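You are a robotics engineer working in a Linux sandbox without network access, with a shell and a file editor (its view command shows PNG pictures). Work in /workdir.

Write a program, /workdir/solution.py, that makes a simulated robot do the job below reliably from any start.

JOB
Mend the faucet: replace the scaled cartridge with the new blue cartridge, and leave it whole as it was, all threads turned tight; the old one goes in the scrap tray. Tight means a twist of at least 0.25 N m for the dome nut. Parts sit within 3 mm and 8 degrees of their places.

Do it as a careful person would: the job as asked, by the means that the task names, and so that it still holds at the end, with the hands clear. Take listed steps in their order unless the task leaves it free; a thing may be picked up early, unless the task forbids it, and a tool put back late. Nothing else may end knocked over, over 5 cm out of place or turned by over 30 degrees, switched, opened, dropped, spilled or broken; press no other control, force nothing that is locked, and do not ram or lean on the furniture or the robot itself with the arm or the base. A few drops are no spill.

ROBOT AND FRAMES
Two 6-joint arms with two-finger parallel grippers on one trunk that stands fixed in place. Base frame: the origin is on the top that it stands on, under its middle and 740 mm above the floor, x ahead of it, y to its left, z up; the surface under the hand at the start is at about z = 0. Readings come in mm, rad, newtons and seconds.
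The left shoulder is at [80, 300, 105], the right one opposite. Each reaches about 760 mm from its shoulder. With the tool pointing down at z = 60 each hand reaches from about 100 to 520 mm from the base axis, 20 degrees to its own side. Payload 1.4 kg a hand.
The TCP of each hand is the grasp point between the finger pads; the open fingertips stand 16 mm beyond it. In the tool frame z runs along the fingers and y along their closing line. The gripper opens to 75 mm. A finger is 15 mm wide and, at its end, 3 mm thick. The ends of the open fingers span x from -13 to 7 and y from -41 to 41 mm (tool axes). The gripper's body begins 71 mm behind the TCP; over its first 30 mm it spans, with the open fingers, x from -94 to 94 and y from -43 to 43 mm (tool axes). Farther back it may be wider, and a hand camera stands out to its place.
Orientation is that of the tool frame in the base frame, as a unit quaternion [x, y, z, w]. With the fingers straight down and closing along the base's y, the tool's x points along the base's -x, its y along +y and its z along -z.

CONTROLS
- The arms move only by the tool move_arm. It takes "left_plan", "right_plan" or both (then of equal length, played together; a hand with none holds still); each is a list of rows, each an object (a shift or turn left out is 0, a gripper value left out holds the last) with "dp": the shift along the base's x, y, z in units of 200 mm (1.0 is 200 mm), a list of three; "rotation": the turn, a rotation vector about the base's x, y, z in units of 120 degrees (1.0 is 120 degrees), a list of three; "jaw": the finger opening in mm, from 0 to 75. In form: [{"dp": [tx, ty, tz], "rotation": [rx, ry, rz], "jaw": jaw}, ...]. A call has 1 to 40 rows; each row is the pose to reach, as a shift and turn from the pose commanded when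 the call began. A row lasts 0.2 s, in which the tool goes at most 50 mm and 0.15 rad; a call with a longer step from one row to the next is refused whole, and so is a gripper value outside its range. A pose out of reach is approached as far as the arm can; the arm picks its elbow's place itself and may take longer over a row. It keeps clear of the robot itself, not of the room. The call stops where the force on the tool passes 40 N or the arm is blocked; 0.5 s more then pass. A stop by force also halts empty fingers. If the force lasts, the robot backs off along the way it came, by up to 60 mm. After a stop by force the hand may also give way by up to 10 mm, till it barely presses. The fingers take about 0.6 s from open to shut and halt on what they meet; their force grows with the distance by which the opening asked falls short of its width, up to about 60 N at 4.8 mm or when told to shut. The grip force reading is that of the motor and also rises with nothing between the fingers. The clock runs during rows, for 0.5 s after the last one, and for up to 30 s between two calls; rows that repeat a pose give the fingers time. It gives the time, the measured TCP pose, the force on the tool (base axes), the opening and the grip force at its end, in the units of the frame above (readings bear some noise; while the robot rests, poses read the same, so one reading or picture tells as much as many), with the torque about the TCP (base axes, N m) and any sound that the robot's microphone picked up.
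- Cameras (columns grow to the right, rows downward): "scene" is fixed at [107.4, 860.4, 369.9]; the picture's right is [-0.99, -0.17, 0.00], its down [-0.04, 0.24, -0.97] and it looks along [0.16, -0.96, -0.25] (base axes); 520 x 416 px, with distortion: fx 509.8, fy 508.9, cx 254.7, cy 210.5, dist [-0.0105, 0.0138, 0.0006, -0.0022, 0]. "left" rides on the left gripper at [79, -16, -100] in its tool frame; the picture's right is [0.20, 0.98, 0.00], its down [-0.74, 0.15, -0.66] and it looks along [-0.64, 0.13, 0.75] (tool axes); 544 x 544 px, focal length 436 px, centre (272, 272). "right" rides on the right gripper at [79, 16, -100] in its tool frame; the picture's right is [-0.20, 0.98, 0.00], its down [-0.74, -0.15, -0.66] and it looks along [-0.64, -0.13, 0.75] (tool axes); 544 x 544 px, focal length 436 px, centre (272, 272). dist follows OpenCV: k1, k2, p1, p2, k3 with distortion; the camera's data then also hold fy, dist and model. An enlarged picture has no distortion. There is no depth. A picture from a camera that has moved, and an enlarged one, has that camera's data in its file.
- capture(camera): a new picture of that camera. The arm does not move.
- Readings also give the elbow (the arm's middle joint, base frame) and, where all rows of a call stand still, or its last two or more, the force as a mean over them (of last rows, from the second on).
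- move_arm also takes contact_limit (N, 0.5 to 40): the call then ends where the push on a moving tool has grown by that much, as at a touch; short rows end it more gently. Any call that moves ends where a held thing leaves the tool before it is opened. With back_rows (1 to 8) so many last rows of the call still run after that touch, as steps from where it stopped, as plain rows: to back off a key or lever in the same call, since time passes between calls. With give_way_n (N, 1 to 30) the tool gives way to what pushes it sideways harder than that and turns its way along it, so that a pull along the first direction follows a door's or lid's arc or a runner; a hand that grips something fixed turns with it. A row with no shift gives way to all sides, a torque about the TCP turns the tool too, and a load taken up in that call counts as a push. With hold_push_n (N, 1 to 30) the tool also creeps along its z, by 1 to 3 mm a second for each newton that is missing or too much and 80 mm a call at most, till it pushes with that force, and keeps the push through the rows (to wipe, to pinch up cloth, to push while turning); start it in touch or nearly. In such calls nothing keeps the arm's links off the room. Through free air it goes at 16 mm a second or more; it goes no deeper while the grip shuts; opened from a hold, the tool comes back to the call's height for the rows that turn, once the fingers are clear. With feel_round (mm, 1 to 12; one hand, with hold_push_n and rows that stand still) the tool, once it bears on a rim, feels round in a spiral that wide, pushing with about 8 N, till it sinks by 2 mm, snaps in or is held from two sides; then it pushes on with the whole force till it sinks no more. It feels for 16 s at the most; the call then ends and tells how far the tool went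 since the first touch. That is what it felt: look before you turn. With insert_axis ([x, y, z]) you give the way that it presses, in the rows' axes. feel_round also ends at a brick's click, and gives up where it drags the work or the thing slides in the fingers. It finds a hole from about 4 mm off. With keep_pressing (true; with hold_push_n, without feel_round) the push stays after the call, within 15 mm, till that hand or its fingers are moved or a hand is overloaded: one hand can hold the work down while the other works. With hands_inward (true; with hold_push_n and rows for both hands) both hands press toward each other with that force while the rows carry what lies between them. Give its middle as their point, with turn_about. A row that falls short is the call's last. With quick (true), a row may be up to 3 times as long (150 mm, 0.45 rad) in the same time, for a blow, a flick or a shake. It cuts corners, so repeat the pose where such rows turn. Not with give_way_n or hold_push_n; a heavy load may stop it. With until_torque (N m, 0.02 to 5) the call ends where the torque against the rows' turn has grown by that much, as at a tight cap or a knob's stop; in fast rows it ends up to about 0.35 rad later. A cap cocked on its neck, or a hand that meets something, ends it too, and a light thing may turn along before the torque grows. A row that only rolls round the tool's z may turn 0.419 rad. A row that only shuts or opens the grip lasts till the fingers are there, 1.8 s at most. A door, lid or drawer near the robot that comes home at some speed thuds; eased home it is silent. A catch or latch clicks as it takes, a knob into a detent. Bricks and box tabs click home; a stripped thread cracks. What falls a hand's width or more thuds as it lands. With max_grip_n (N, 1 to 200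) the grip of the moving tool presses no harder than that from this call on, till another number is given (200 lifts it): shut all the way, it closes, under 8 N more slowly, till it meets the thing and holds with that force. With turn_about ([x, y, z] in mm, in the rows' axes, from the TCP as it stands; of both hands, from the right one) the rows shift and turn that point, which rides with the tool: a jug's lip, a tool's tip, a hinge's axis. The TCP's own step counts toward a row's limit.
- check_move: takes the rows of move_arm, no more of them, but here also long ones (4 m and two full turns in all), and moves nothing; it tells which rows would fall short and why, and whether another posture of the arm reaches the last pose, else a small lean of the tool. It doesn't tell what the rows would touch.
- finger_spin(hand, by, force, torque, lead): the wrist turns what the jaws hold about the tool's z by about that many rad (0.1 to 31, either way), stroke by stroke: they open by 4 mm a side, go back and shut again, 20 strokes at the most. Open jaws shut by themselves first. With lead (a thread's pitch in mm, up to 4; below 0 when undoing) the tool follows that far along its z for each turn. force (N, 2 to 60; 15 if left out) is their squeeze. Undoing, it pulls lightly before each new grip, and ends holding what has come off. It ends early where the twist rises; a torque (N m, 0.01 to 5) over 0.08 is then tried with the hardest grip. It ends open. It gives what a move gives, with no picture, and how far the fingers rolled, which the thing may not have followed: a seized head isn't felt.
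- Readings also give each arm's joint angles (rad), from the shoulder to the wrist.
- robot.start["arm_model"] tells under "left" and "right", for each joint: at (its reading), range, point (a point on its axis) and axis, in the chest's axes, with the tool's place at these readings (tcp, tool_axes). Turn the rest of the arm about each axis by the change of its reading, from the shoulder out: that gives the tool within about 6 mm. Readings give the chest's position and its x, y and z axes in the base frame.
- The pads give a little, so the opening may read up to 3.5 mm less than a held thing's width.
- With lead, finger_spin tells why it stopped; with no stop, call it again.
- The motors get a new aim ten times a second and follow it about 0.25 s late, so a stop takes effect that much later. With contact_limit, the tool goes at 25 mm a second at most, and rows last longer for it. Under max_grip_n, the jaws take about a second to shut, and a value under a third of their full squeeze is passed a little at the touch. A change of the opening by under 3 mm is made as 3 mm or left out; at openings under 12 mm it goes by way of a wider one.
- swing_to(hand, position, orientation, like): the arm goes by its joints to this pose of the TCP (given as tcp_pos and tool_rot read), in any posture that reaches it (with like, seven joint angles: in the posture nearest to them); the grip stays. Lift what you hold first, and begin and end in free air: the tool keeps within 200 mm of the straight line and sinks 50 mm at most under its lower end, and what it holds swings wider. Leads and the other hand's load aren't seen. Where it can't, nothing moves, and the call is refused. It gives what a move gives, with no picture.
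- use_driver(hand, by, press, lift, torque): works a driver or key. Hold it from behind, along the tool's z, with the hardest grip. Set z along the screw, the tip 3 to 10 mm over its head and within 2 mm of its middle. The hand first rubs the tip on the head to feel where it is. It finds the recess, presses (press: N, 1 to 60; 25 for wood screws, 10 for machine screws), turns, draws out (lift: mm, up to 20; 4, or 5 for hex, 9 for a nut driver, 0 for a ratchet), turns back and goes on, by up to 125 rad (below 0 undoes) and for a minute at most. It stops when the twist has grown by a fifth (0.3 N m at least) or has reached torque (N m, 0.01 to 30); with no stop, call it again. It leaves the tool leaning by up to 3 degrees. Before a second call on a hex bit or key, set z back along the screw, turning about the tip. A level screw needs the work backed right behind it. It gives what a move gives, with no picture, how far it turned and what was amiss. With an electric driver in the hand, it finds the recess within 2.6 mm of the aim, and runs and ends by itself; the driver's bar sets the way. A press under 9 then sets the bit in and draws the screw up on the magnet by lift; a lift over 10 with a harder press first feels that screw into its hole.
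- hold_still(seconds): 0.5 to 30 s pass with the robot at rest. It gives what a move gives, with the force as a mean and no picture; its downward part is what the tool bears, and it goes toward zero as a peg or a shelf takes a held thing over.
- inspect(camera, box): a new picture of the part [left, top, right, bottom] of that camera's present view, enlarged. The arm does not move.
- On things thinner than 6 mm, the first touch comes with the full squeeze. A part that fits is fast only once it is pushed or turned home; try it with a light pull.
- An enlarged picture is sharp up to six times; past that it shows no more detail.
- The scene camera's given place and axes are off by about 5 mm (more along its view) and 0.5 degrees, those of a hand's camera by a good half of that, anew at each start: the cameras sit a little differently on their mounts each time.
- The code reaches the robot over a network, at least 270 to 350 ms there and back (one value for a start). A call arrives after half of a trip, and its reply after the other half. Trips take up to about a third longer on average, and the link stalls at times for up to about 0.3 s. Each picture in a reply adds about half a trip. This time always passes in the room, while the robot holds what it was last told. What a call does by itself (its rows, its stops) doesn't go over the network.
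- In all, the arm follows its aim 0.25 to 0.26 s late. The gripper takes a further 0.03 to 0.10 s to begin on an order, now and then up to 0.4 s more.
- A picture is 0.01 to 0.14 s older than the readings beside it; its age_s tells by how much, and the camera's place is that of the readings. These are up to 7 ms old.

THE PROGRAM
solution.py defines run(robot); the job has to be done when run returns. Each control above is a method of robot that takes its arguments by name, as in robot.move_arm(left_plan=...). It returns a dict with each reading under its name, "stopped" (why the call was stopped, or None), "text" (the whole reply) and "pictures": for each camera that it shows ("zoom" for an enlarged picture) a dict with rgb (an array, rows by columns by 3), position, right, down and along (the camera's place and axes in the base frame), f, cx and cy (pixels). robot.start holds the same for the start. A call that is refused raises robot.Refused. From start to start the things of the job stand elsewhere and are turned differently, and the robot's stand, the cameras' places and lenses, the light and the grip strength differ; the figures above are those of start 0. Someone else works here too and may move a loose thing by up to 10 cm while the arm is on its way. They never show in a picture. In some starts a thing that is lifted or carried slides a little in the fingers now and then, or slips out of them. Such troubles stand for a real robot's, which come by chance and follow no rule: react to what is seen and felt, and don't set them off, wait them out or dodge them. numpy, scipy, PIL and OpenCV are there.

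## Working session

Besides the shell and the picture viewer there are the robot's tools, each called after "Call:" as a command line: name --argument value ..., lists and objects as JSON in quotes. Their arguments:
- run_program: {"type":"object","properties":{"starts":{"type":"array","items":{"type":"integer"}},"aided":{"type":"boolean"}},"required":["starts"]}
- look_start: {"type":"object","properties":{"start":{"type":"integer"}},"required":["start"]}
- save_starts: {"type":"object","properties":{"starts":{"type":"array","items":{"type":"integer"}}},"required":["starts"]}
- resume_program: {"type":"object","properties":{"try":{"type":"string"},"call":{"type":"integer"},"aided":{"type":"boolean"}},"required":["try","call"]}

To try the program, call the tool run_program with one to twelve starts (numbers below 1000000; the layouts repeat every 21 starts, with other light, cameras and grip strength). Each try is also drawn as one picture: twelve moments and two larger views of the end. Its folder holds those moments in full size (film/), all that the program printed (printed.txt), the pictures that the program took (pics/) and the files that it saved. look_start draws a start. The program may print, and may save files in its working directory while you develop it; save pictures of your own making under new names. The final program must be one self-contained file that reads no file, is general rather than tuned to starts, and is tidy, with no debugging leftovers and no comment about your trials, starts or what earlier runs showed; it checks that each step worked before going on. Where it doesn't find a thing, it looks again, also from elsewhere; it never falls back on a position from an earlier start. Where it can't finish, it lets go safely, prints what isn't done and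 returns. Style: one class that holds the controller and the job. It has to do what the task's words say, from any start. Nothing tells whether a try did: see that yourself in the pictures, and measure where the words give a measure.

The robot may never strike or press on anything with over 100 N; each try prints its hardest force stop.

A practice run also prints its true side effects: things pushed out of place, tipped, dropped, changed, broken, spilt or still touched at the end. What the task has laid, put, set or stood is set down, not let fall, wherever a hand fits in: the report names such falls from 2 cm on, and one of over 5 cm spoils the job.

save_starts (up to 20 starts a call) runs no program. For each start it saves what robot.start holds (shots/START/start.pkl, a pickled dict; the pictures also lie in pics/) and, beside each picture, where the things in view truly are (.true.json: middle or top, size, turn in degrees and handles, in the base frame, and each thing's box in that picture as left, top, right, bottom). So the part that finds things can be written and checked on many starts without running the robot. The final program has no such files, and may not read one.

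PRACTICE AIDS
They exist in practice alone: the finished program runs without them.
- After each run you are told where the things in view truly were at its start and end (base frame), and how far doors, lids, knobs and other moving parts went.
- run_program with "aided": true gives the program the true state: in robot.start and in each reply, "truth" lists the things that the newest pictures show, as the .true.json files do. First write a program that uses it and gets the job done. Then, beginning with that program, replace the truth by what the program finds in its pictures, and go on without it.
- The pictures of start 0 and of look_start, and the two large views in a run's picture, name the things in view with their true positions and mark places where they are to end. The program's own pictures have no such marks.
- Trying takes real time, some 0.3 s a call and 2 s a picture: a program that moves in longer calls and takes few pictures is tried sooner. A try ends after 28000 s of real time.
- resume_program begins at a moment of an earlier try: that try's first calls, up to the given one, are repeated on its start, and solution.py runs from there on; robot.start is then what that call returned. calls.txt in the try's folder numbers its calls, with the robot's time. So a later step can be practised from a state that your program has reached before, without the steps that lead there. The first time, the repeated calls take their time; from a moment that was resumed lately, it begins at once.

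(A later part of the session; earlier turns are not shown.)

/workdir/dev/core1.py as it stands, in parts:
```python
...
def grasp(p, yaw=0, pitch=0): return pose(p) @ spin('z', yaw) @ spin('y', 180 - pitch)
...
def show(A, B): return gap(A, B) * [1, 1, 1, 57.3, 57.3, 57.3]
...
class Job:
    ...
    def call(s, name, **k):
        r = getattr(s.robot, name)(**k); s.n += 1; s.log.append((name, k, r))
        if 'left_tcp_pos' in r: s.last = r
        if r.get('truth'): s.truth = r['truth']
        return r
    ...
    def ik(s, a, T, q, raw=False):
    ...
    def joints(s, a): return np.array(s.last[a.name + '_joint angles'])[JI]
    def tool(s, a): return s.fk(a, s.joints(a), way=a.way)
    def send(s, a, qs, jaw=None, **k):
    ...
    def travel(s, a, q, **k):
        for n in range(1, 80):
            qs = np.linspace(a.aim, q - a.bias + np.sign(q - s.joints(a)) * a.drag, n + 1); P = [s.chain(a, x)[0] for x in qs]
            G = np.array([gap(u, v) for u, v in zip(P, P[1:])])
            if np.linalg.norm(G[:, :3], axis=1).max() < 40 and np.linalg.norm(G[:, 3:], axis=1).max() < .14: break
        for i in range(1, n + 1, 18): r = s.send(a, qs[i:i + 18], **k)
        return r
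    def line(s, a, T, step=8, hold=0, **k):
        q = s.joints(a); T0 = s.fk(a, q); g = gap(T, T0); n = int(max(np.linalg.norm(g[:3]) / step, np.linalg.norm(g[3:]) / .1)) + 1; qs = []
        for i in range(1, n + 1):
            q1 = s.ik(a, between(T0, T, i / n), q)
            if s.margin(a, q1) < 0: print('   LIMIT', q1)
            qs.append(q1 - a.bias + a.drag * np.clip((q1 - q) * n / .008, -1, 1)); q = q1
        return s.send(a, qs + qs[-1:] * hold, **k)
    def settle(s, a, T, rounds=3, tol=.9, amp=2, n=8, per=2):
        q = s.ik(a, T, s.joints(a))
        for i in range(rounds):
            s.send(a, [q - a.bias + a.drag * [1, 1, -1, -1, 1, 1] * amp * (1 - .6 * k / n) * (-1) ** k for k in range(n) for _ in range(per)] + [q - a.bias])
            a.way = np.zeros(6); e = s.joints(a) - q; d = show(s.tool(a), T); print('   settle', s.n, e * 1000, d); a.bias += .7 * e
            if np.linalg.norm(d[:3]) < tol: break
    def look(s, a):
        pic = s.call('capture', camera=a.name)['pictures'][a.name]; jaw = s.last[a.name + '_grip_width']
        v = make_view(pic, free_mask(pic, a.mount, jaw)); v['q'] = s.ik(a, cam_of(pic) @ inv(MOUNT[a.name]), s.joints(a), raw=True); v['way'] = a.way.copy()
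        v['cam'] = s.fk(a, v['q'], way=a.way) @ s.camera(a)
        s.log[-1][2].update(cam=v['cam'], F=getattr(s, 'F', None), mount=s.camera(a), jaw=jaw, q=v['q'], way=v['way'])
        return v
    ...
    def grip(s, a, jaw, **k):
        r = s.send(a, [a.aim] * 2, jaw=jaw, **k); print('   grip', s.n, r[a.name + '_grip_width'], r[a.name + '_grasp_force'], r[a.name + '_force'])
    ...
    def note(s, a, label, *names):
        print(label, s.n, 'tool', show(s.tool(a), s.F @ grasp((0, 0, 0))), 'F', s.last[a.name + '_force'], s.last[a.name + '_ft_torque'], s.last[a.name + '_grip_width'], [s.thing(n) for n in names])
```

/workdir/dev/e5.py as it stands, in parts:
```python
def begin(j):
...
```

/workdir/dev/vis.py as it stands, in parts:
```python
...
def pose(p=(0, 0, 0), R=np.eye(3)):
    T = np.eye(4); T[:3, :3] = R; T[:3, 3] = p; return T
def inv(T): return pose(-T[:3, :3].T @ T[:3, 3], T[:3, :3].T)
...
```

```bash
cd /workdir; cat dev/core1.py; cat dev/e5.py
```

```text
import numpy as np, cv2, pickle, time
from types import SimpleNamespace
from scipy.optimize import least_squares
np.set_printoptions(precision=2, suppress=True, linewidth=170)
DIM.update({'px': 50.1, 'py': 60.0, 'pz': 9.4, 'pz0': 0.7, 'boy': 72.4, 'boz': 4.6, 'bor': 5.6, 'lx': 12.1, 'ly': 82.4, 'lz': 1.2, 'dx': -4.1, 'dy': 3.1, 'dr': 2.3, 'dz': 151.5, 'hz': 151.1, 'hh': 22.6, 'blx': -89.1, 'bly': 15.4, 'blz': 151.1, 'spx': -119.1, 'spy': 20.4, 'spz': 73.1, 'bh': 25.9, 'bz': 92.4, 'fb': 3.0, 'fs': 3.2, 'fh': 3.6, 'fl': 2.4})
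JI = [0, 1, 3, 4, 5, 6]
SIG = np.r_[[.03, .04, .04, .08, .04, .04], [15, 15, 8, .012, .012, .01], [.7, .7, .7, .004, .004, .004], [.002] * 6]
def spin(axis, deg): return pose(R=Rot.from_euler(axis, deg, degrees=True).as_matrix())
def grasp(p, yaw=0, pitch=0): return pose(p) @ spin('z', yaw) @ spin('y', 180 - pitch)
def rodr(a, t):
    K = np.array([[0, -a[2], a[1]], [a[2], 0, -a[0]], [-a[1], a[0], 0]])
    return np.eye(3) + np.sin(t) * K + (1 - np.cos(t)) * K @ K
def gap(A, B): return np.r_[A[:3, 3] - B[:3, 3], Rot.from_matrix(A[:3, :3] @ B[:3, :3].T).as_rotvec()]
def show(A, B): return gap(A, B) * [1, 1, 1, 57.3, 57.3, 57.3]
def between(A, B, t):
    g = gap(B, A) * t
    return pose(A[:3, 3] + g[:3], Rot.from_rotvec(g[3:]).as_matrix() @ A[:3, :3])
class Job:
    def __init__(s, robot):
        s.robot = robot; s.last = robot.start; s.log = []; s.n = 0; s.truth = robot.start.get('truth')
        s.arms = {h: s.make_arm(h) for h in ('left', 'right')}
    def make_arm(s, h):
        st = s.robot.start; m = st['arm_model'][h]; c = np.array(st['chest position']); ax = np.array(m['axis'])[JI]
        a = SimpleNamespace(name=h, side=1 if h == 'left' else -1, zero=np.array(m['at'])[JI], lim=np.array(m['range'])[JI] + (.04, -.04), points=np.array(m['point'])[JI] + c, axes=ax / np.linalg.norm(ax, axis=1)[:, None],
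                            home=pose(np.array(m['tcp']) + c, Rot.from_matrix(np.array(m['tool_axes']).T).as_matrix()), cal=np.zeros(24), sights=[], bias=np.zeros(6), way=np.zeros(6), drag=np.array([.007, .013, .018, .014, .015, .015]))
        a.aim = a.zero.copy(); a.mount, sc = fit_mount(st['pictures'][h], h, 75)
        return a
    def call(s, name, **k):
        r = getattr(s.robot, name)(**k); s.n += 1; s.log.append((name, k, r))
        if 'left_tcp_pos' in r: s.last = r
        if r.get('truth'): s.truth = r['truth']
        return r
    def thing(s, name):
        t = next((t for t in s.truth if t['name'] == name), None)
        return t and (t['centre'], t['yaw'], t['tilt'])
    def chain(s, a, q):
        R, t, P, A = np.eye(3), np.zeros(3), [], []
        for i in range(6):
            P.append(R @ a.points[i] + t); A.append(R @ a.axes[i]); Ri = rodr(a.axes[i], q[i] - a.zero[i])
            t = R @ (a.points[i] - Ri @ a.points[i]) + t; R = R @ Ri
        return pose(t, R) @ a.home, np.array(P), np.array(A)
    def fk(s, a, q, cal=None, way=0):
        c = a.cal if cal is None else cal
        return pose(a.points[0]) @ twist(c[6:12]) @ pose(-a.points[0]) @ s.chain(a, q + c[:6] + c[18:] * way)[0]
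    def camera(s, a, cal=None): return twist((a.cal if cal is None else cal)[12:18]) @ a.mount
    def ik(s, a, T, q, raw=False):
        off = 0
        if not raw: T = pose(a.points[0]) @ inv(twist(a.cal[6:12])) @ pose(-a.points[0]) @ T; off = a.cal[:6]
        q = q + off; w = np.array([1, 1, 1, 200, 200, 200])
        for i in range(30):
            X, P, A = s.chain(a, q); e = gap(T, X) * w
            if np.abs(e).max() < 0.02: return q - off
            J = np.vstack([np.cross(A, X[:3, 3] - P).T, A.T]) * w[:, None]
            d = np.linalg.solve(J.T @ J + 4 * np.eye(6), J.T @ e); q = q + d / max(1, np.abs(d).max() / 0.5)
    def margin(s, a, q): return -1 if q is None else min((q - a.lim[:, 0]).min(), (a.lim[:, 1] - q).min())
    def joints(s, a): return np.array(s.last[a.name + '_joint angles'])[JI]
    def tool(s, a): return s.fk(a, s.joints(a), way=a.way)
    def send(s, a, qs, jaw=None, **k):
        T0 = s.chain(a, a.aim)[0]; rows = []
        for q in qs:
            q = np.clip(q, *a.lim.T); g = gap(s.chain(a, q)[0], T0)
            rows.append(dict(dp=list(g[:3] / 200), rotation=list(g[3:] / np.radians(120)), **({} if jaw is None else dict(jaw=jaw))))
        before = s.joints(a); r = s.call('move_arm', **{a.name + '_plan': rows}, **k); a.aim = q
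        moved = s.joints(a) - before; a.way = np.where(np.abs(moved) > .004, np.sign(moved), a.way)
        extra = [l for l in r['text'].split('\n') if not l.startswith(('t:', 'left_', 'right_', 'chest', 'left joints', 'right joints'))]
        if extra: print('      !', s.n, extra)
        if r['stopped']: a.aim = s.joints(a) - a.bias
        return r
    def travel(s, a, q, **k):
        for n in range(1, 80):
            qs = np.linspace(a.aim, q - a.bias + np.sign(q - s.joints(a)) * a.drag, n + 1); P = [s.chain(a, x)[0] for x in qs]
            G = np.array([gap(u, v) for u, v in zip(P, P[1:])])
            if np.linalg.norm(G[:, :3], axis=1).max() < 40 and np.linalg.norm(G[:, 3:], axis=1).max() < .14: break
        for i in range(1, n + 1, 18): r = s.send(a, qs[i:i + 18], **k)
        return r
    def line(s, a, T, step=8, hold=0, **k):
        q = s.joints(a); T0 = s.fk(a, q); g = gap(T, T0); n = int(max(np.linalg.norm(g[:3]) / step, np.linalg.norm(g[3:]) / .1)) + 1; qs = []
        for i in range(1, n + 1):
            q1 = s.ik(a, between(T0, T, i / n), q)
            if s.margin(a, q1) < 0: print('   LIMIT', q1)
            qs.append(q1 - a.bias + a.drag * np.clip((q1 - q) * n / .008, -1, 1)); q = q1
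        return s.send(a, qs + qs[-1:] * hold, **k)
    def settle(s, a, T, rounds=3, tol=.9, amp=2, n=8, per=2):
        q = s.ik(a, T, s.joints(a))
        for i in range(rounds):
            s.send(a, [q - a.bias + a.drag * [1, 1, -1, -1, 1, 1] * amp * (1 - .6 * k / n) * (-1) ** k for k in range(n) for _ in range(per)] + [q - a.bias])
            a.way = np.zeros(6); e = s.joints(a) - q; d = show(s.tool(a), T); print('   settle', s.n, e * 1000, d); a.bias += .7 * e
            if np.linalg.norm(d[:3]) < tol: break
    def look(s, a):
        pic = s.call('capture', camera=a.name)['pictures'][a.name]; jaw = s.last[a.name + '_grip_width']
        v = make_view(pic, free_mask(pic, a.mount, jaw)); v['q'] = s.ik(a, cam_of(pic) @ inv(MOUNT[a.name]), s.joints(a), raw=True); v['way'] = a.way.copy()
        v['cam'] = s.fk(a, v['q'], way=a.way) @ s.camera(a)
        s.log[-1][2].update(cam=v['cam'], F=getattr(s, 'F', None), mount=s.camera(a), jaw=jaw, q=v['q'], way=v['way'])
        return v
    def sight(s, a, v, solids, others=(), reach=0):
        T = T0 = inv(v['cam']) @ s.F
        if reach: T = search(v, solids, T, reach)[0]
        f = fit(v, solids, T, [15, 15, 15, .1, .1, .1] if reach else [3, 3, 3, .02, .02, .02], [(S, T @ P) for S, P in others])
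        print('   sight', s.n, f['n'], round(f['share'], 2), show(s.F @ inv(f['T']) @ inv(s.camera(a)), v['cam'] @ inv(s.camera(a))))
        if f['n'] > 60:
            floor = np.diag([.3, .3, .3, .002, .002, .002]) ** 2
            a.sights.append((v['q'], v['way'], f['T'], np.linalg.cholesky(np.linalg.inv(np.linalg.inv(f['H'] + 1e-6 * np.eye(6)) + floor)).T)); s.calibrate(a)
        return f
    def calibrate(s, a):
        def res(x):
            c = x * SIG; M = s.camera(a, c)
            return np.concatenate([W @ untwist(inv(T) @ inv(s.fk(a, q, c, way) @ M) @ s.F) for q, way, T, W in a.sights] + [x])
        a.cal = least_squares(res, a.cal / SIG, max_nfev=5).x * SIG
    def grip(s, a, jaw, **k):
        r = s.send(a, [a.aim] * 2, jaw=jaw, **k); print('   grip', s.n, r[a.name + '_grip_width'], r[a.name + '_grasp_force'], r[a.name + '_force'])
    def sync(s, a, q):
        T = s.chain(a, q)[0]
        s.call('swing_to', hand=a.name, position=T[:3, 3].tolist(), orientation=Rot.from_matrix(T[:3, :3]).as_quat().tolist()); a.aim = q.copy()
    def note(s, a, label, *names):
        print(label, s.n, 'tool', show(s.tool(a), s.F @ grasp((0, 0, 0))), 'F', s.last[a.name + '_force'], s.last[a.name + '_ft_torque'], s.last[a.name + '_grip_width'], [s.thing(n) for n in names])
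def begin(j):
    x, y, _ = j.thing('dome nut')[0]; j.F = F = pose([x, y, 0]); a = j.arms['left' if y >= 0 else 'right']
    az = np.degrees(np.arctan2(y - 300 * a.side, x - 60)); NUT = [([cyl(25, 95, 121, 0, 0)], np.eye(4))]; S = body_solids() + lever_solids()
    j.sync(a, j.ik(a, grasp((320, 300 * a.side, 240), 0, 25), a.zero))
    for k, (d, yaw, pitch, roll) in enumerate([((-40, 0, 250), 0, 22, 100), ((-20, 0, 240), 0, 20, -100), ((-30, 0, 215), 0, 16, 45), ((-30, 0, 215), 0, 16, -50)]):
        T = F @ spin('z', az) @ grasp(d, yaw, pitch) @ spin('z', roll)
        q = j.ik(a, T, np.array([-np.radians(az) * a.side, 0, 1.5, 1.3, 1.57, -np.radians(roll) * a.side]))
        j.travel(a, q); j.sight(a, j.look(a), S, NUT, 60 if k < 2 else 20)
    print(a.cal * np.r_[[1000] * 6, 1, 1, 1, [1000] * 3, 1, 1, 1, [1000] * 9])
    return a, F, S, NUT
def run(robot):
    j = Job(robot)
    try:
        a, F, S, NUT = begin(j)
        T = F @ grasp((-15, 0, 190), 0, 20); j.travel(a, j.ik(a, T, j.joints(a)))
        T = F @ grasp((-14, 0, 149), 0, 20); j.line(a, T, jaw=62); j.settle(a, T); j.sight(a, j.look(a), S, NUT)
        j.grip(a, 0); j.note(a, 'held', 'lever handle')
        T = j.tool(a)
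        for dz in (15, 22, 30, 40):
            j.send(a, [j.ik(a, pose((0, 0, dz)) @ T, j.joints(a)) - a.bias] * 3); j.note(a, f'pull {dz}', 'lever handle')
        for k in range(4):
            j.travel(a, j.joints(a) + [(-1) ** (k + 1) * .3, 0, 0, 0, 0, 0]); j.note(a, 'carry', 'lever handle')
        j.look(a)
    finally:
        pickle.dump(j.log, open('log.pkl', 'wb'))
```

```bash
cd /workdir; ls start0/pics runs/008_start0 runs/008_start0/pics; cat runs/008_start0/printed.txt | head -60; cat dev/sheet.py dev/crop.py dev/refine.py
```

```text
runs/008_start0:
calls.txt
film
film.png
log.pkl
pics
printed.txt
solution.py

runs/008_start0/pics:
000_left.json
000_left.png
000_right.json
000_right.png
000_scene.json
000_scene.png
004_left.json
004_left.png
008_left.json
008_left.png
012_left.json
012_left.png
015_left.json
015_left.png
023_left.json
023_left.png
035_left.json
035_left.png

start0/pics:
000_left.json
000_left.png
000_right.json
000_right.png
000_scene.json
000_scene.png
   sight 3 348 0.78 [  3.23  13.1  -11.36   3.45   3.08   0.95]
   sight 6 243 0.68 [-2.36 -3.85  2.46  0.06 -0.27 -0.59]
   sight 9 265 0.78 [-0.22  0.41 -0.53 -0.04  0.28  0.04]
   sight 11 242 0.84 [ 1.   -0.4   0.03  0.02 -0.05 -0.09]
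[-1.56 -6.49  9.92 71.02 -5.45 11.96 15.65  0.73 -2.25  9.76 -1.43  0.17  0.17 -0.13  0.01  0.01  0.12  0.07 -1.99 -1.52 -0.63  0.35 -0.48 -2.27]
   settle 14 [-3.69 -1.62  7.12 -1.55 -4.34 -3.17] [-0.66  1.3  -1.53  0.04  0.33 -0.02]
   settle 15 [-0.69  8.38 -6.88  1.45 -0.34  3.83] [ 1.22 -1.1  -0.48  0.03  0.14  0.24]
   settle 16 [ 3.31 -4.62  9.12 -0.55 -0.34 -3.17] [-2.19  0.79 -1.26  0.2   0.18 -0.36]
   sight 17 116 0.49 [-0.07 -0.15  0.03  0.08  0.08  0.01]
   grip 18 43.8 59.7 [0.0, 1.3, 0.5]
held 18 tool [-16.04  -0.16 147.78  -0.12 -19.76  -0.28] F [0.0, 1.3, 0.5] [-0.22, 0.14, -0.03] 43.8 [([282.0, 100.0, 138.0], -90.0, 0)]
      ! 19 ['heard: pop']
pull 15 19 tool [-17.02   0.2  156.81   0.06 -19.41  -0.34] F [-0.2, 1.5, -3.0] [-0.04, -0.01, -0.01] 43.8 [([281.0, 101.0, 146.0], -90.0, 0)]
pull 22 20 tool [-16.84   0.88 163.83   0.06 -19.45  -0.33] F [-0.7, 0.9, -3.1] [-0.01, -0.01, 0.0] 43.8 [([281.0, 101.0, 153.0], -90.0, 0)]
pull 30 21 tool [-18.74   2.57 173.67   0.17 -19.33  -0.35] F [-0.9, 1.9, -3.4] [-0.01, -0.02, 0.01] 43.8 [([279.0, 103.0, 163.0], -90.0, 0)]
pull 40 22 tool [-19.61   3.3  184.33   0.06 -19.45  -0.33] F [-1.3, 1.8, -2.9] [-0.05, 0.01, -0.02] 43.8 [([278.0, 103.0, 175.0], -90.0, 0)]
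carry 23 tool [ 25.37  75.79 184.29   2.9  -19.45  16.04] F [-2.1, 0.9, -3.7] [0.0, -0.04, -0.02] 43.8 [([324.0, 170.0, 175.0], -74.0, 0)]
carry 24 tool [-22.69   0.89 185.19  -0.04 -19.32  -0.49] F [0.2, -1.7, -1.4] [0.0, -0.06, 0.0] 43.8 [([274.0, 100.0, 175.0], -90.0, 0)]
carry 25 tool [ 22.8   73.96 184.07   2.99 -19.14  15.77] F [0.0, 1.0, -2.2] [-0.05, 0.03, -0.02] 43.8 [([322.0, 169.0, 175.0], -74.0, 0)]
carry 26 tool [-26.04  -0.5  182.73   0.17 -18.94  -0.94] F [0.6, -0.8, -0.2] [0.06, -0.04, 0.04] 43.8 [([271.0, 99.0, 172.0], -91.0, 1)]
import sys,cv2,numpy as np,glob
def sheet(files,out,cols=4,size=None,label=True):
    ims=[]
    for f in files:
        im=cv2.imread(f) if isinstance(f,str) else f
        if size: im=cv2.resize(im,(size,int(size*im.shape[0]/im.shape[1])),interpolation=cv2.INTER_AREA if size<im.shape[1] else cv2.INTER_CUBIC)
        if label and isinstance(f,str): cv2.putText(im,f.split('/')[-1][:-4],(4,16),0,0.55,(0,255,255),1)
        ims.append(im)
    H=max(i.shape[0] for i in ims);W=max(i.shape[1] for i in ims)
    ims=[cv2.copyMakeBorder(i,0,H-i.shape[0],0,W-i.shape[1],0) for i in ims]
    while len(ims)%cols: ims.append(ims[0]*0)
    cv2.imwrite(out,np.vstack([np.hstack(ims[i:i+cols]) for i in range(0,len(ims),cols)]))
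if __name__=='__main__':
    sheet(sys.argv[4:],sys.argv[1],int(sys.argv[2]),int(sys.argv[3]) or None)
import sys,cv2,numpy as np
def crop(f,x0,y0,x1,y1,s=3,grid=20):
    im=cv2.imread(f) if isinstance(f,str) else f
    im=cv2.resize(im[y0:y1,x0:x1],None,fx=s,fy=s,interpolation=cv2.INTER_CUBIC)
    if grid:
        for x in range((x0//grid+1)*grid,x1,grid):
            X=int((x-x0+.5)*s); cv2.putText(im,str(x),(X-12,12),0,0.4,(0,255,255),1)
            for y in range((y0//grid+1)*grid,y1,grid):
                Y=int((y-y0+.5)*s); cv2.circle(im,(X,Y),1,(0,255,0),-1)
        for y in range((y0//grid+1)*grid,y1,grid):
            cv2.putText(im,str(y),(0,int((y-y0+.5)*s)+4),0,0.4,(0,255,255),1)
    return im
from lib0 import *; from vis import *
def refine(items, make, P, prior, sigma=(15,15,15,.1,.1,.1), rounds=5, skip=()):
    """items: list of dict(v, T, others); refine dims P and the poses"""
    P=dict(P); keys=[k for k in P if k not in skip]; P0=dict(P)
    for rnd in range(rounds):
        S=make(P); A=np.diag([1/prior.get(k,2.)**2 for k in keys]); b=A@np.array([P0[k]-P[k] for k in keys]); share=[]
        for it in items:
            v=it['v']; f=it['f']=fit(v,S,it['T'],it.get('sigma',sigma),it.get('others',()),reaches=(5,3,3) if rnd<3 else (2.5,2.5)); it['T']=T=f['T']; I=f['I']; share.append(f['share'])
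            xi=(v['sharp']-np.array([s[1] for s in S])[I])/np.array([s[2] for s in S])[I]
            def r(P):
                S=make(P); X=rounded(S,xi*np.array([s[2] for s in S])[I]+np.array([s[1] for s in S])[I],I,inv(T)[:3,3])
                return ((f['aim']-project(v,app(T,X)))*f['nrm']).sum(1)
            r0=r(P); D=np.array([(r0-r({**P,k:P[k]+.01}))/.01 for k in keys]).T; J=jac(v,T,f['X'],f['nrm'])
            w=f['ok']/(1+(r0/(1.5 if rnd<3 else .8))**2)**2
            Hi=np.linalg.inv(J.T@(w[:,None]*J)+np.diag(1/np.array(it.get('sigma',sigma))**2)); C=D.T@(w[:,None]*J)
            A+=D.T@(w[:,None]*D)-C@Hi@C.T; b+=D.T@(w*r0)-C@Hi@(J.T@(w*r0))
        for k,d in zip(keys,np.linalg.solve(A,b)): P[k]+=d
        print(round(np.mean(share),3),{k:round(float(x),1) for k,x in P.items()})
    return P
```

View /workdir/runs/008_start0/film.png

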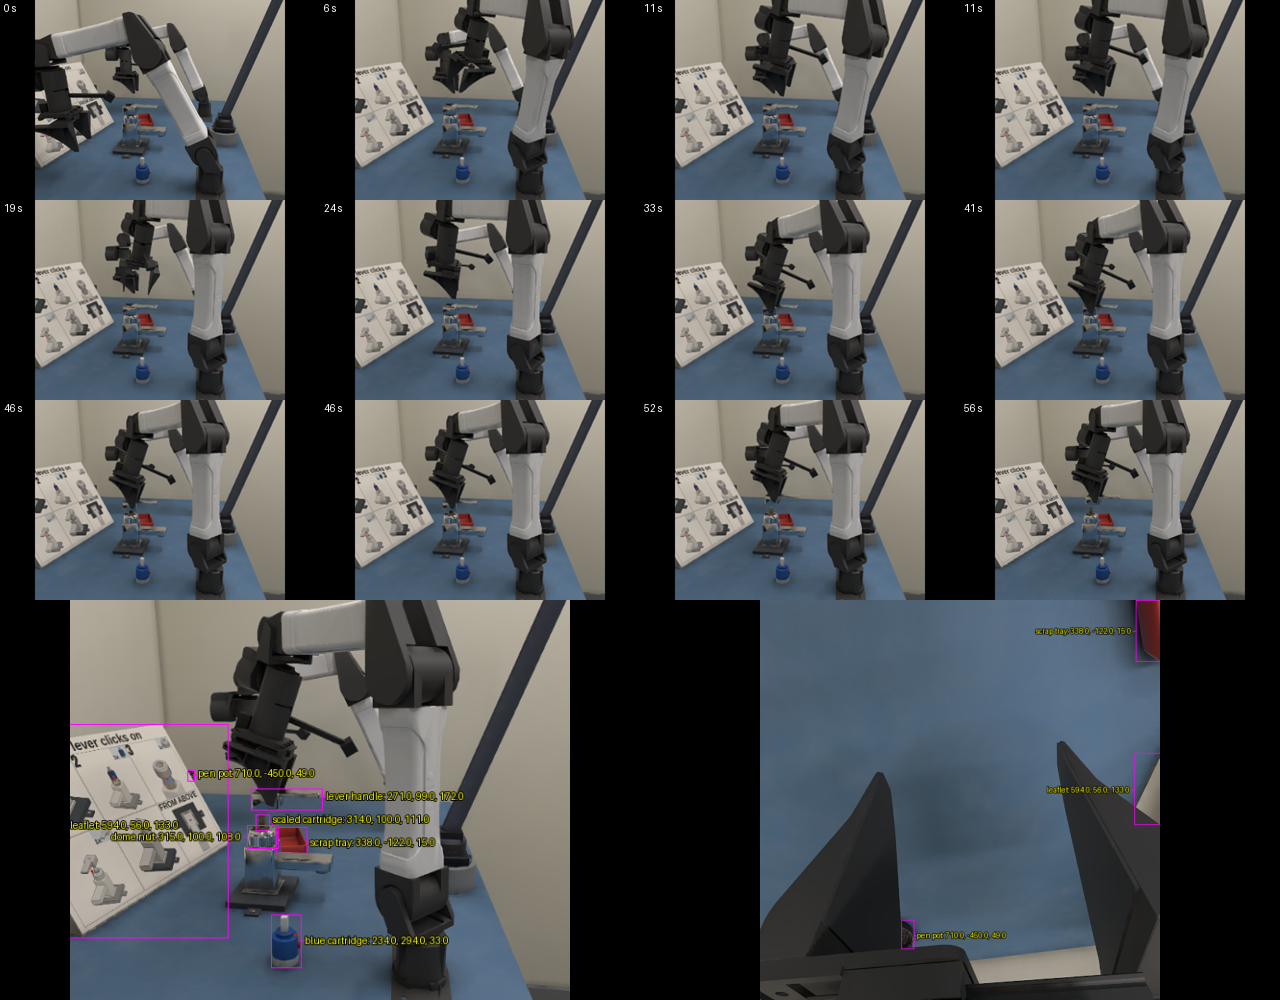

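```bash
cd /workdir; python3 dev/sheet.py /tmp/a.png 3 460 runs/008_start0/pics/0{04,08,12,15,23,35}_left.png; python3 - <<'E'
import json,glob
for n in range(20):
    d={}
    for f in glob.glob(f'shots/{n}/pics/*.true.json'):
        t=json.load(open(f))
        t=t if isinstance(t,list) else t.get('things',t)
        for x in t: d[x['name']]=x
    def g(k):
        x=d.get(k)
        return None if x is None else ([int(v) for v in x.get('centre',x.get('top'))[:2]], x.get('yaw'))
    print(n,'nut',g('dome nut') or g('lever handle'),'blue',g('blue cartridge'),'tray',g('scrap tray'),'leaf',g('leaflet'),[ (k,g(k)[0]) for k in d if k not in ('dome nut','lever handle','blue cartridge','scrap tray','leaflet','scaled cartridge','scrap')])
E
```

```text
0 nut ([315, 100], -90.0) blue ([234, 294], -89.0) tray ([338, -122], -71.0) leaf ([594, 56], -101.0) [('pen pot', [710, -450]), ('tool box', [700, 590])]
1 nut ([315, 150], -90.0) blue ([240, 328], 4.0) tray ([297, -172], -91.0) leaf ([525, 139], -104.0) [('pen pot', [710, -400])]
2 nut ([265, -50], -90.0) blue ([254, 134], 118.0) tray ([345, -207], -114.0) leaf ([573, -73], -94.0) [('tool box lid', [649, 440]), ('tool box', [650, 440]), ('pen pot', [660, -600])]
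3 nut ([315, 100], -90.0) blue ([443, 210], 93.0) tray ([248, -200], -76.0) leaf ([600, -29], -85.0) [('pen pot', [710, -450]), ('tool box lid', [699, 590]), ('tool box', [700, 590])]
4 nut ([315, -100], -90.0) blue ([130, 23], 11.0) tray ([200, -418], -110.0) leaf ([572, -84], -80.0) [('tool box lid', [699, 390]), ('tool box', [700, 390])]
5 nut ([215, 0], -90.0) blue ([33, 81], -88.0) tray ([257, -174], -88.0) leaf ([501, 25], -81.0) [('pen pot', [610, -550]), ('tool box lid', [599, 490]), ('tool box', [600, 490])]
6 nut ([215, 0], -90.0) blue ([138, 148], -92.0) tray ([243, -319], -53.0) leaf ([523, -50], -81.0) [('tool box lid', [599, 490]), ('tool box', [600, 490]), ('pen pot', [610, -550])]
7 nut ([265, 50], -90.0) blue ([254, 213], -22.0) tray ([313, -243], -52.0) leaf ([573, -36], -71.0) [('pen pot', [660, -500]), ('tool box', [650, 540])]
8 nut ([315, 100], -90.0) blue ([287, 241], -37.0) tray ([233, -204], -123.0) leaf ([604, -13], -95.0) [('pen pot', [710, -450]), ('tool box', [700, 590])]
9 nut ([215, -50], -90.0) blue ([-2, 88], -154.0) tray ([217, -230], -70.0) leaf ([466, -174], -89.0) [('tool box lid', [599, 440]), ('tool box', [600, 440])]
10 nut ([315, 100], -90.0) blue ([190, 56], 179.0) tray ([316, -235], -73.0) leaf ([600, 18], -78.0) [('pen pot', [710, -450]), ('tool box', [700, 590])]
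11 nut ([215, 50], -90.0) blue ([282, -17], 15.0) tray ([211, -151], -57.0) leaf ([480, 1], -104.0) [('tool box lid', [600, 541]), ('tool box', [601, 541])]
12 nut ([315, 100], -90.0) blue ([298, 259], -63.0) tray ([199, -228], -63.0) leaf ([587, 13], -105.0) [('pen pot', [710, -450]), ('tool box lid', [699, 590]), ('tool box', [700, 590])]
13 nut ([265, 150], -90.0) blue ([274, 331], 149.0) tray ([179, -115], -79.0) leaf ([492, 73], -97.0) [('pen pot', [660, -400]), ('tool box lid', [649, 640]), ('tool box', [650, 640])]
14 nut ([315, 100], -90.0) blue ([272, 202], -168.0) tray ([187, -179], -70.0) leaf ([634, 138], -108.0) [('pen pot', [710, -450]), ('tool box lid', [699, 590]), ('tool box', [700, 590])]
15 nut ([315, 100], -90.0) blue ([318, 233], 138.0) tray ([205, -168], -72.0) leaf ([592, 118], -83.0) [('pen pot', [710, -450]), ('tool box', [700, 590])]
16 nut ([315, 100], -90.0) blue ([200, 150], 148.0) tray ([289, -152], -75.0) leaf ([535, -11], -110.0) [('pen pot', [710, -450]), ('tool box lid', [699, 590]), ('tool box', [700, 590])]
17 nut ([315, 150], -90.0) blue ([222, 249], 128.0) tray ([324, -155], -55.0) leaf ([650, 169], -88.0) [('pen pot', [710, -400])]
18 nut ([315, 100], -90.0) blue ([311, 222], -149.0) tray ([194, -120], -60.0) leaf ([599, 50], -94.0) [('pen pot', [710, -450]), ('tool box lid', [699, 590]), ('tool box', [700, 590])]
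19 nut ([315, 100], -90.0) blue ([217, 182], -9.0) tray ([175, -68], -129.0) leaf ([629, 114], -97.0) [('pen pot', [710, -450]), ('tool box lid', [699, 590]), ('tool box', [700, 590])]
```

View /tmp/a.png

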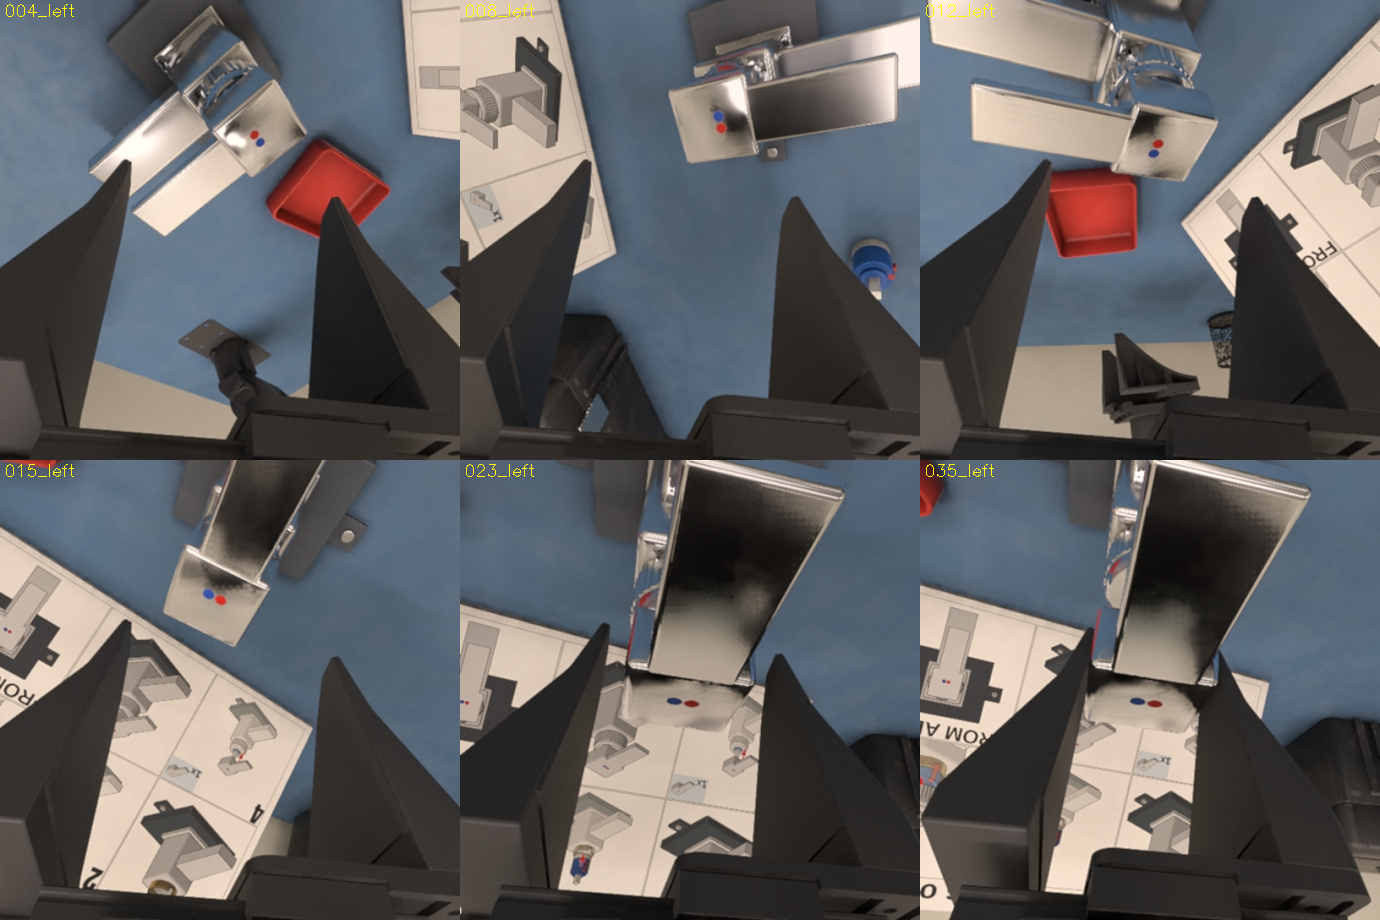

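```bash
cd /workdir; python3 - <<'E'
s=open('dev/e5.py').read()
open('dev/b1.py','w').write(s[:s.index('def run')]+'''
def lever_off(j, a, F, S, NUT, spot):
    T = F @ grasp((-15, 0, 190), 0, 20); j.travel(a, j.ik(a, T, j.joints(a)))
    T = F @ grasp((-14, 0, 149), 0, 20); j.line(a, T, jaw=62); j.settle(a, T)
    j.grip(a, 0); j.note(a, 'held', 'lever handle')
    T = j.tool(a); j.hold = inv(T) @ F @ pose((0, 0, 125))
    for dz in (18, 30, 42):
        j.send(a, [j.ik(a, pose((0, 0, dz)) @ T, j.joints(a)) - a.bias] * 3)
    j.note(a, f'pull {dz}', 'lever handle')
    P = spot @ inv(j.hold)
    j.travel(a, j.ik(a, pose((0, 0, 170)) @ P, j.joints(a))); j.line(a, pose((0, 0, 12)) @ P, step=25); j.note(a, 'over', 'lever handle')
    j.line(a, pose((0, 0, -4)) @ P, step=4); j.note(a, 'down', 'lever handle')
    j.grip(a, 62); j.note(a, 'open', 'lever handle'); j.line(a, pose((0, 0, 80)) @ P, step=20); j.look(a); j.note(a, 'up', 'lever handle')
    j.line(a, pose((0, 0, 170)) @ P, step=30)
''')
E
cat > dev/e6.py <<'E'
def run(robot):
    j = Job(robot)
    try:
        a, F, S, NUT = begin(j)
        lever_off(j, a, F, S, NUT, F @ pose((60, 190, 0)))
        T = F @ grasp((-5, 0, 190), 0, 15); j.travel(a, j.ik(a, T, j.joints(a))); j.look(a)
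        T = F @ grasp((0, 0, 150), -30, 0); j.line(a, T, jaw=68); j.look(a)
        T = F @ grasp((0, 0, 114), -30, 0); j.line(a, T); j.settle(a, T); j.look(a); j.note(a, 'at nut', 'dome nut')
        for k in range(4):
            r = j.call('finger_spin', hand=a.name, by=-6.28, force=40, lead=-1.5)
            print(r['text']); j.note(a, 'spun', 'dome nut', 'scaled cartridge'); j.look(a)
    finally:
        pickle.dump(j.log, open('log.pkl', 'wb'))
E
cat dev/vis.py dev/core1.py dev/b1.py dev/e6.py > solution.py
```

```text
(no output)
```

Call:
run_program --starts '[0]' --aided true

```text
start 0: the program ran to its end; ended at 157 s after 44 calls; force stops 1, the hardest at 40 N; side effects: none; picture: runs/009_start0/film.png
truly, at the start (base frame, mm): blue cartridge middle [234.0, 294.0, 33.0], turned -89.0 degrees; dome nut middle [315.0, 100.0, 108.0], turned -90.0 degrees; lever handle middle [282.0, 100.0, 138.0], turned -90.0 degrees; scrap tray middle [338.0, -122.0, 15.0], turned -71.0 degrees; leaflet middle [594.0, 56.0, 133.0], turned -101.0 degrees; pen pot middle [710.0, -450.0, 49.0], turned -90.0 degrees; tool box middle [700.0, 590.0, 62.0], turned -90.0 degrees
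truly, at the end (base frame, mm): blue cartridge middle [234.0, 294.0, 33.0], turned -89.0 degrees; dome nut middle [315.0, 100.0, 109.0], turned 4.0 degrees; lever handle middle [341.0, 290.0, 14.0], turned -90.0 degrees; scaled cartridge middle [314.0, 100.0, 111.0], turned -90.0 degrees; scrap top [338.0, -122.0, 4.0], turned -71.0 degrees; scrap tray middle [338.0, -122.0, 15.0], turned -71.0 degrees; leaflet middle [594.0, 56.0, 133.0], turned -101.0 degrees; pen pot middle [710.0, -450.0, 49.0], turned -90.0 degrees
truly, parts that move: tool box lid turns from 0 (shut) to 105 (open) degrees: -0 at the start, -0 to -0 on the way, -0 at the end
ped: the force on the tool passed its limit at 40 N (the readings are from after the stop); the commanded pose is now the measured one
fingers rolled: 0.0
strokes: 1
spun 39 tool [  -2.54   -1.77   97.3     2.26    3.66 -100.97] F [2.6, -3.3, 2.2] [0.08, 0.3, 0.02] 51.1 [([315.0, 100.0, 109.0], 4.0, 0), ([314.0, 100.0, 111.0], -90.0, 0)]
t: 142.2
left_tcp_pos: [309.8, 83.1, 98.9]
left_tool_rot: [0.774, 0.632, 0.024, 0.001]
left_force: [0.0, 0.1, -0.2]
left_mean force: [0.02, -0.18, 0.03]
left_ft_torque: [0.0, 0.01, -0.05]
left_grip_width: 65.2
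left_grasp_force: 0.1
left_joint angles: [0.845, 0.316, 0.0, 1.567, 1.253, 1.62, -0.927]
left_elbow: [128.1, 224.0, 356.0]
right_tcp_pos: [398.4, -293.2, 121.9]
right_tool_rot: [0.004, 1.0, 0.007, -0.009]
right_force: [-0.2, -0.4, -0.4]
right_mean force: [0.01, 0.11, -0.02]
right_ft_torque: [-0.01, -0.02, -0.01]
right_grip_width: 75.0
right_grasp_force: 0.1
right_joint angles: [0.01, 0.452, 0.0, 1.285, 1.424, 1.557, 0.019]
right_elbow: [195.0, -298.9, 343.2]
chest position: [-0.0, -0.1, 104.9]
chest axes: [[1.0, 0.0, 0.0], [0.0, 1.0, 0.0], [0.0, 0.0, 1.0]]
stops so far: 1, the hardest at 40 N
fingers rolled: 0.0
strokes: 2
stopped: it turns too hard, or the strokes slip, at about 2.40 N m
spun 41 tool [  -2.52   -2.04   97.09    3.16    5.05 -100.69] F [0.0, 0.1, -0.2] [0.0, 0.01, -0.05] 65.2 [([315.0, 100.0, 109.0], 4.0, 0), ([314.0, 100.0, 111.0], -90.0, 0)]
t: 156.2
left_tcp_pos: [309.8, 83.0, 98.5]
left_tool_rot: [0.769, 0.638, 0.026, -0.006]
left_force: [-0.1, -0.3, 0.8]
left_mean force: [0.44, -0.35, 0.31]
left_ft_torque: [0.04, 0.01, 0.01]
left_grip_width: 65.4
left_grasp_force: 0.0
left_joint angles: [0.846, 0.332, 0.0, 1.55, 1.271, 1.623, -0.909]
left_elbow: [129.9, 220.9, 354.9]
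right_tcp_pos: [398.4, -293.2, 121.9]
right_tool_rot: [0.004, 1.0, 0.007, -0.009]
right_force: [0.4, 0.0, 0.2]
right_mean force: [0.14, -0.02, -0.13]
right_ft_torque: [-0.02, -0.03, 0.03]
right_grip_width: 75.0
right_grasp_force: 0.1
right_joint angles: [0.01, 0.452, 0.0, 1.285, 1.424, 1.557, 0.019]
right_elbow: [195.0, -298.9, 343.2]
chest position: [-0.0, -0.1, 104.9]
chest axes: [[1.0, 0.0, 0.0], [0.0, 1.0, 0.0], [0.0, 0.0, 1.0]]
stops so far: 1, the hardest at 40 N
fingers rolled: 0.0
strokes: 2
stopped: it turns too hard, or the strokes slip, at about 2.46 N m
spun 43 tool [ -3.12  -1.83  96.94   3.36   6.12 -99.71] F [-0.1, -0.3, 0.8] [0.04, 0.01, 0.01] 65.4 [([315.0, 100.0, 109.0], 4.0, 0), ([314.0, 100.0, 111.0], -90.0, 0)]
```

```bash
cd /workdir; grep -v -E '^(right_|chest|left_(elbow|mean|tool_rot|grasp)|t:)' runs/009_start0/printed.txt | sed -n 6,52p | cut -c1-260; python3 dev/sheet.py /tmp/a.png 3 460 $(ls runs/009_start0/pics/*_left.png | sed -n 6,11p)
```

```text
   settle 14 [-6.08 -1.74  2.25  1.26 -4.52 -5.39] [ 0.06  1.65 -0.21 -0.01  0.24 -0.01]
   settle 15 [ 2.92  8.26 -4.75 -0.74  0.48  3.61] [ 0.63 -1.85 -0.98  0.06  0.1   0.04]
   settle 16 [ 0.92 -4.74 14.25 -3.74  0.48  0.61] [-1.87  1.51 -2.56  0.23  0.22 -0.01]
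   grip 17 43.8 60.2 [-0.5, 1.5, -0.1]
held 17 tool [-15.45   0.06 146.55  -0.17 -19.83  -0.05] F [-0.5, 1.5, -0.1] [-0.46, 0.07, -0.07] 43.8 [([282.0, 100.0, 138.0], -90.0, 0)]
      ! 18 ['heard: pop']
pull 42 20 tool [-19.72   3.01 187.57  -0.11 -19.59  -0.09] F [-2.2, 2.1, -4.4] [-0.03, 0.02, 0.0] 43.8 [([278.0, 103.0, 179.0], -90.0, 0)]
over 22 tool [ 34.86 190.39  30.56  -0.25 -17.63  -0.1 ] F [0.8, 1.0, -1.2] [0.0, 0.0, 0.04] 43.8 [([332.0, 290.0, 22.0], -90.0, 2)]
down 23 tool [ 43.76 191.12  22.47   0.01 -19.76   0.06] F [-1.0, -0.5, 6.0] [0.13, -0.03, -0.01] 43.8 [([341.0, 290.0, 14.0], -90.0, 0)]
   grip 24 61.8 0.0 [-0.2, 0.4, 0.4]
open 24 tool [ 46.06 191.22  20.05  -0.12 -20.16   0.26] F [-0.2, 0.4, 0.4] [0.0, 0.05, -0.03] 61.8 [([341.0, 290.0, 14.0], -90.0, 0)]
up 26 tool [ 48.66 190.59 102.64  -0.19 -20.55   0.13] F [-0.2, 0.9, -0.9] [0.04, -0.02, 0.02] 61.8 [([341.0, 290.0, 14.0], -90.0, 0)]
   settle 33 [ 1.31  3.34 -7.    4.2   1.01  0.52] [ 0.36 -0.64  0.66  0.06 -0.01 -0.04]
   settle 34 [ 0.31  3.34 -9.    0.2   1.01  0.52] [ 1.68 -1.3   0.91 -0.15 -0.28  0.01]
   settle 35 [ 1.31  2.34  2.   -0.8  -0.99  0.52] [-0.59 -0.29 -1.13  0.08  0.2  -0.04]
at nut 36 tool [ -0.59  -0.29 112.87   0.03   0.21 -30.05] F [0.6, 0.5, 0.8] [-0.03, 0.01, -0.01] 67.8 [([315.0, 100.0, 108.0], -90.0, 0)]
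left_tcp_pos: [310.6, 83.7, 106.1]
left_force: [1.1, -1.9, 0.3]
left_ft_torque: [0.06, -0.02, -0.02]
left_grip_width: 73.9
left_joint angles: [0.831, 0.255, 0.0, 1.611, 1.208, 1.592, -0.942]
fingers rolled: -1.763
strokes: 5
stopped: it turns too hard, or the strokes slip, at about 2.12 N m
spun 37 tool [  -2.8    -1.67  102.51    1.47    0.94 -100.75] F [1.1, -1.9, 0.3] [0.06, -0.02, -0.02] 73.9 [([315.0, 100.0, 109.0], 4.0, 0), ([314.0, 100.0, 111.0], -90.0, 0)]
left_tcp_pos: [310.5, 83.0, 99.5]
left_force: [2.6, -3.3, 2.2]
left_ft_torque: [0.08, 0.3, 0.02]
left_grip_width: 51.1
left_joint angles: [0.838, 0.295, 0.0, 1.588, 1.232, 1.606, -0.939]
stops so far: 1, the hardest at 40 N
stopped: the force on the tool passed its limit at 40 N (the readings are from after the stop); the commanded pose is now the measured one
fingers rolled: 0.0
strokes: 1
spun 39 tool [  -2.54   -1.77   97.3     2.26    3.66 -100.97] F [2.6, -3.3, 2.2] [0.08, 0.3, 0.02] 51.1 [([315.0, 100.0, 109.0], 4.0, 0), ([314.0, 100.0, 111.0], -90.0, 0)]
left_tcp_pos: [309.8, 83.1, 98.9]
left_force: [0.0, 0.1, -0.2]
left_ft_torque: [0.0, 0.01, -0.05]
left_grip_width: 65.2
left_joint angles: [0.845, 0.316, 0.0, 1.567, 1.253, 1.62, -0.927]
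stops so far: 1, the hardest at 40 N
fingers rolled: 0.0
strokes: 2
stopped: it turns too hard, or the strokes slip, at about 2.40 N m
spun 41 tool [  -2.52   -2.04   97.09    3.16    5.05 -100.69] F [0.0, 0.1, -0.2] [0.0, 0.01, -0.05] 65.2 [([315.0, 100.0, 109.0], 4.0, 0), ([314.0, 100.0, 111.0], -90.0, 0)]
left_tcp_pos: [309.8, 83.0, 98.5]
left_force: [-0.1, -0.3, 0.8]
```

View /tmp/a.png

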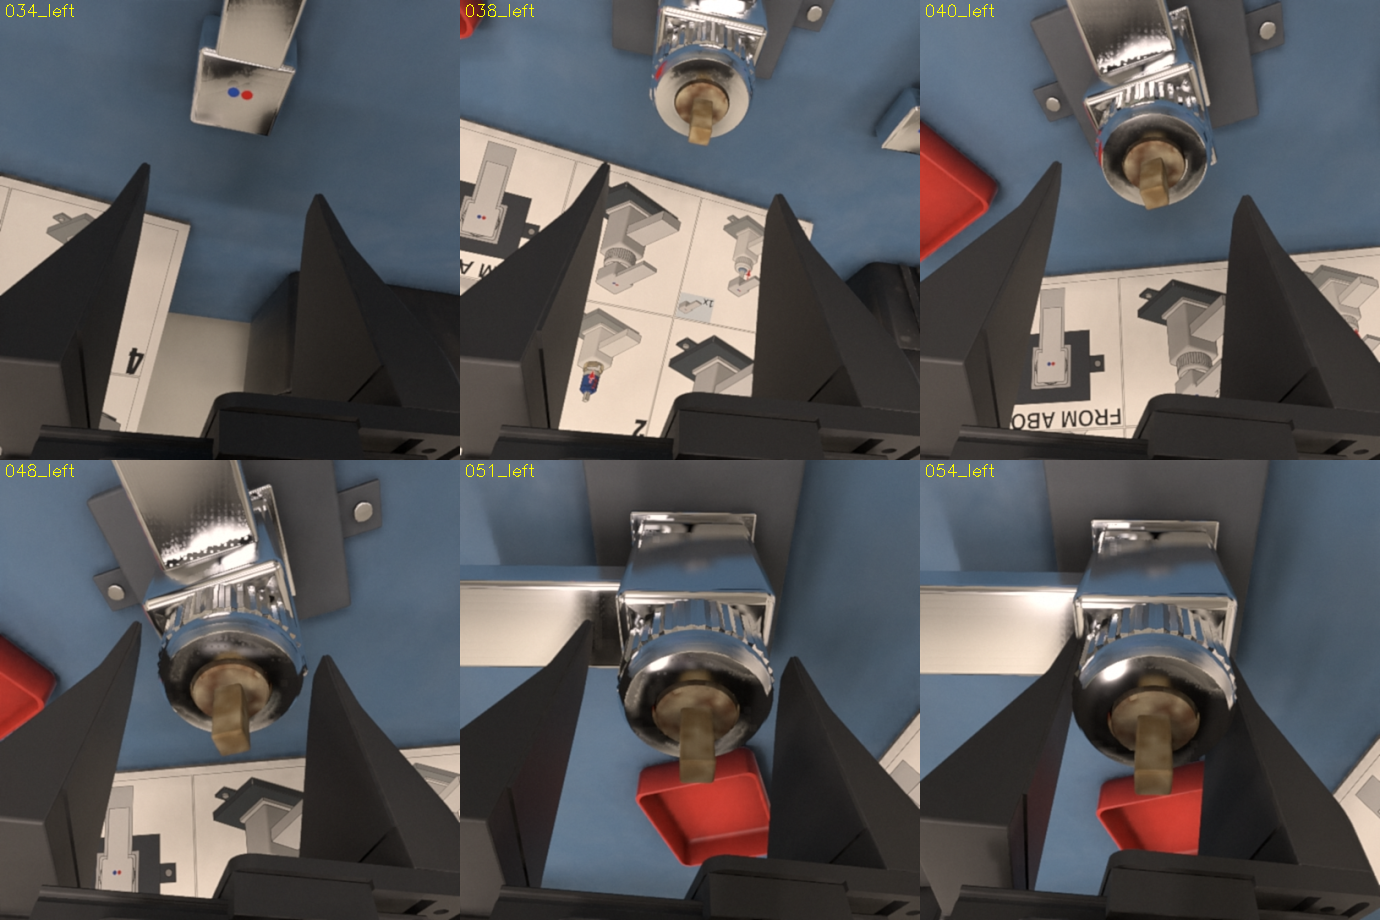

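```bash
cd /workdir; cat > dev/e7.py <<'E'
def creep(j, a, T, rounds=4, show_=True):
    q = j.ik(a, T, j.joints(a))
    for i in range(rounds):
        e = q - j.joints(a); slack = a.aim + a.bias - j.joints(a); s = np.sign(e)
        need = np.maximum(s * slack, .9 * a.drag) * s + e
        aim = np.where(np.abs(e) > .0012, j.joints(a) - a.bias + need, a.aim)
        j.send(a, [aim] * 2)
        print('   creep', j.n, 'e', e * 1000, 'slack', slack * 1000, '->', (q - j.joints(a)) * 1000, show(j.tool(a), T)[:3])
def run(robot):
    j = Job(robot)
    try:
        a, F, S, NUT = begin(j)
        rng = np.random.default_rng(1)
        for k in range(6):
            T = F @ grasp(np.r_[rng.uniform(-20, 20, 2), rng.uniform(190, 220)], rng.uniform(-20, 20), 20)
            j.line(a, T); print('line', show(j.tool(a), T)); creep(j, a, T)
    finally:
        pickle.dump(j.log, open('log.pkl', 'wb'))
E
cat dev/vis.py dev/core1.py dev/b1.py dev/e7.py | sed 's/precision=2/precision=1/' > solution.py
```

```text
(no output)
```

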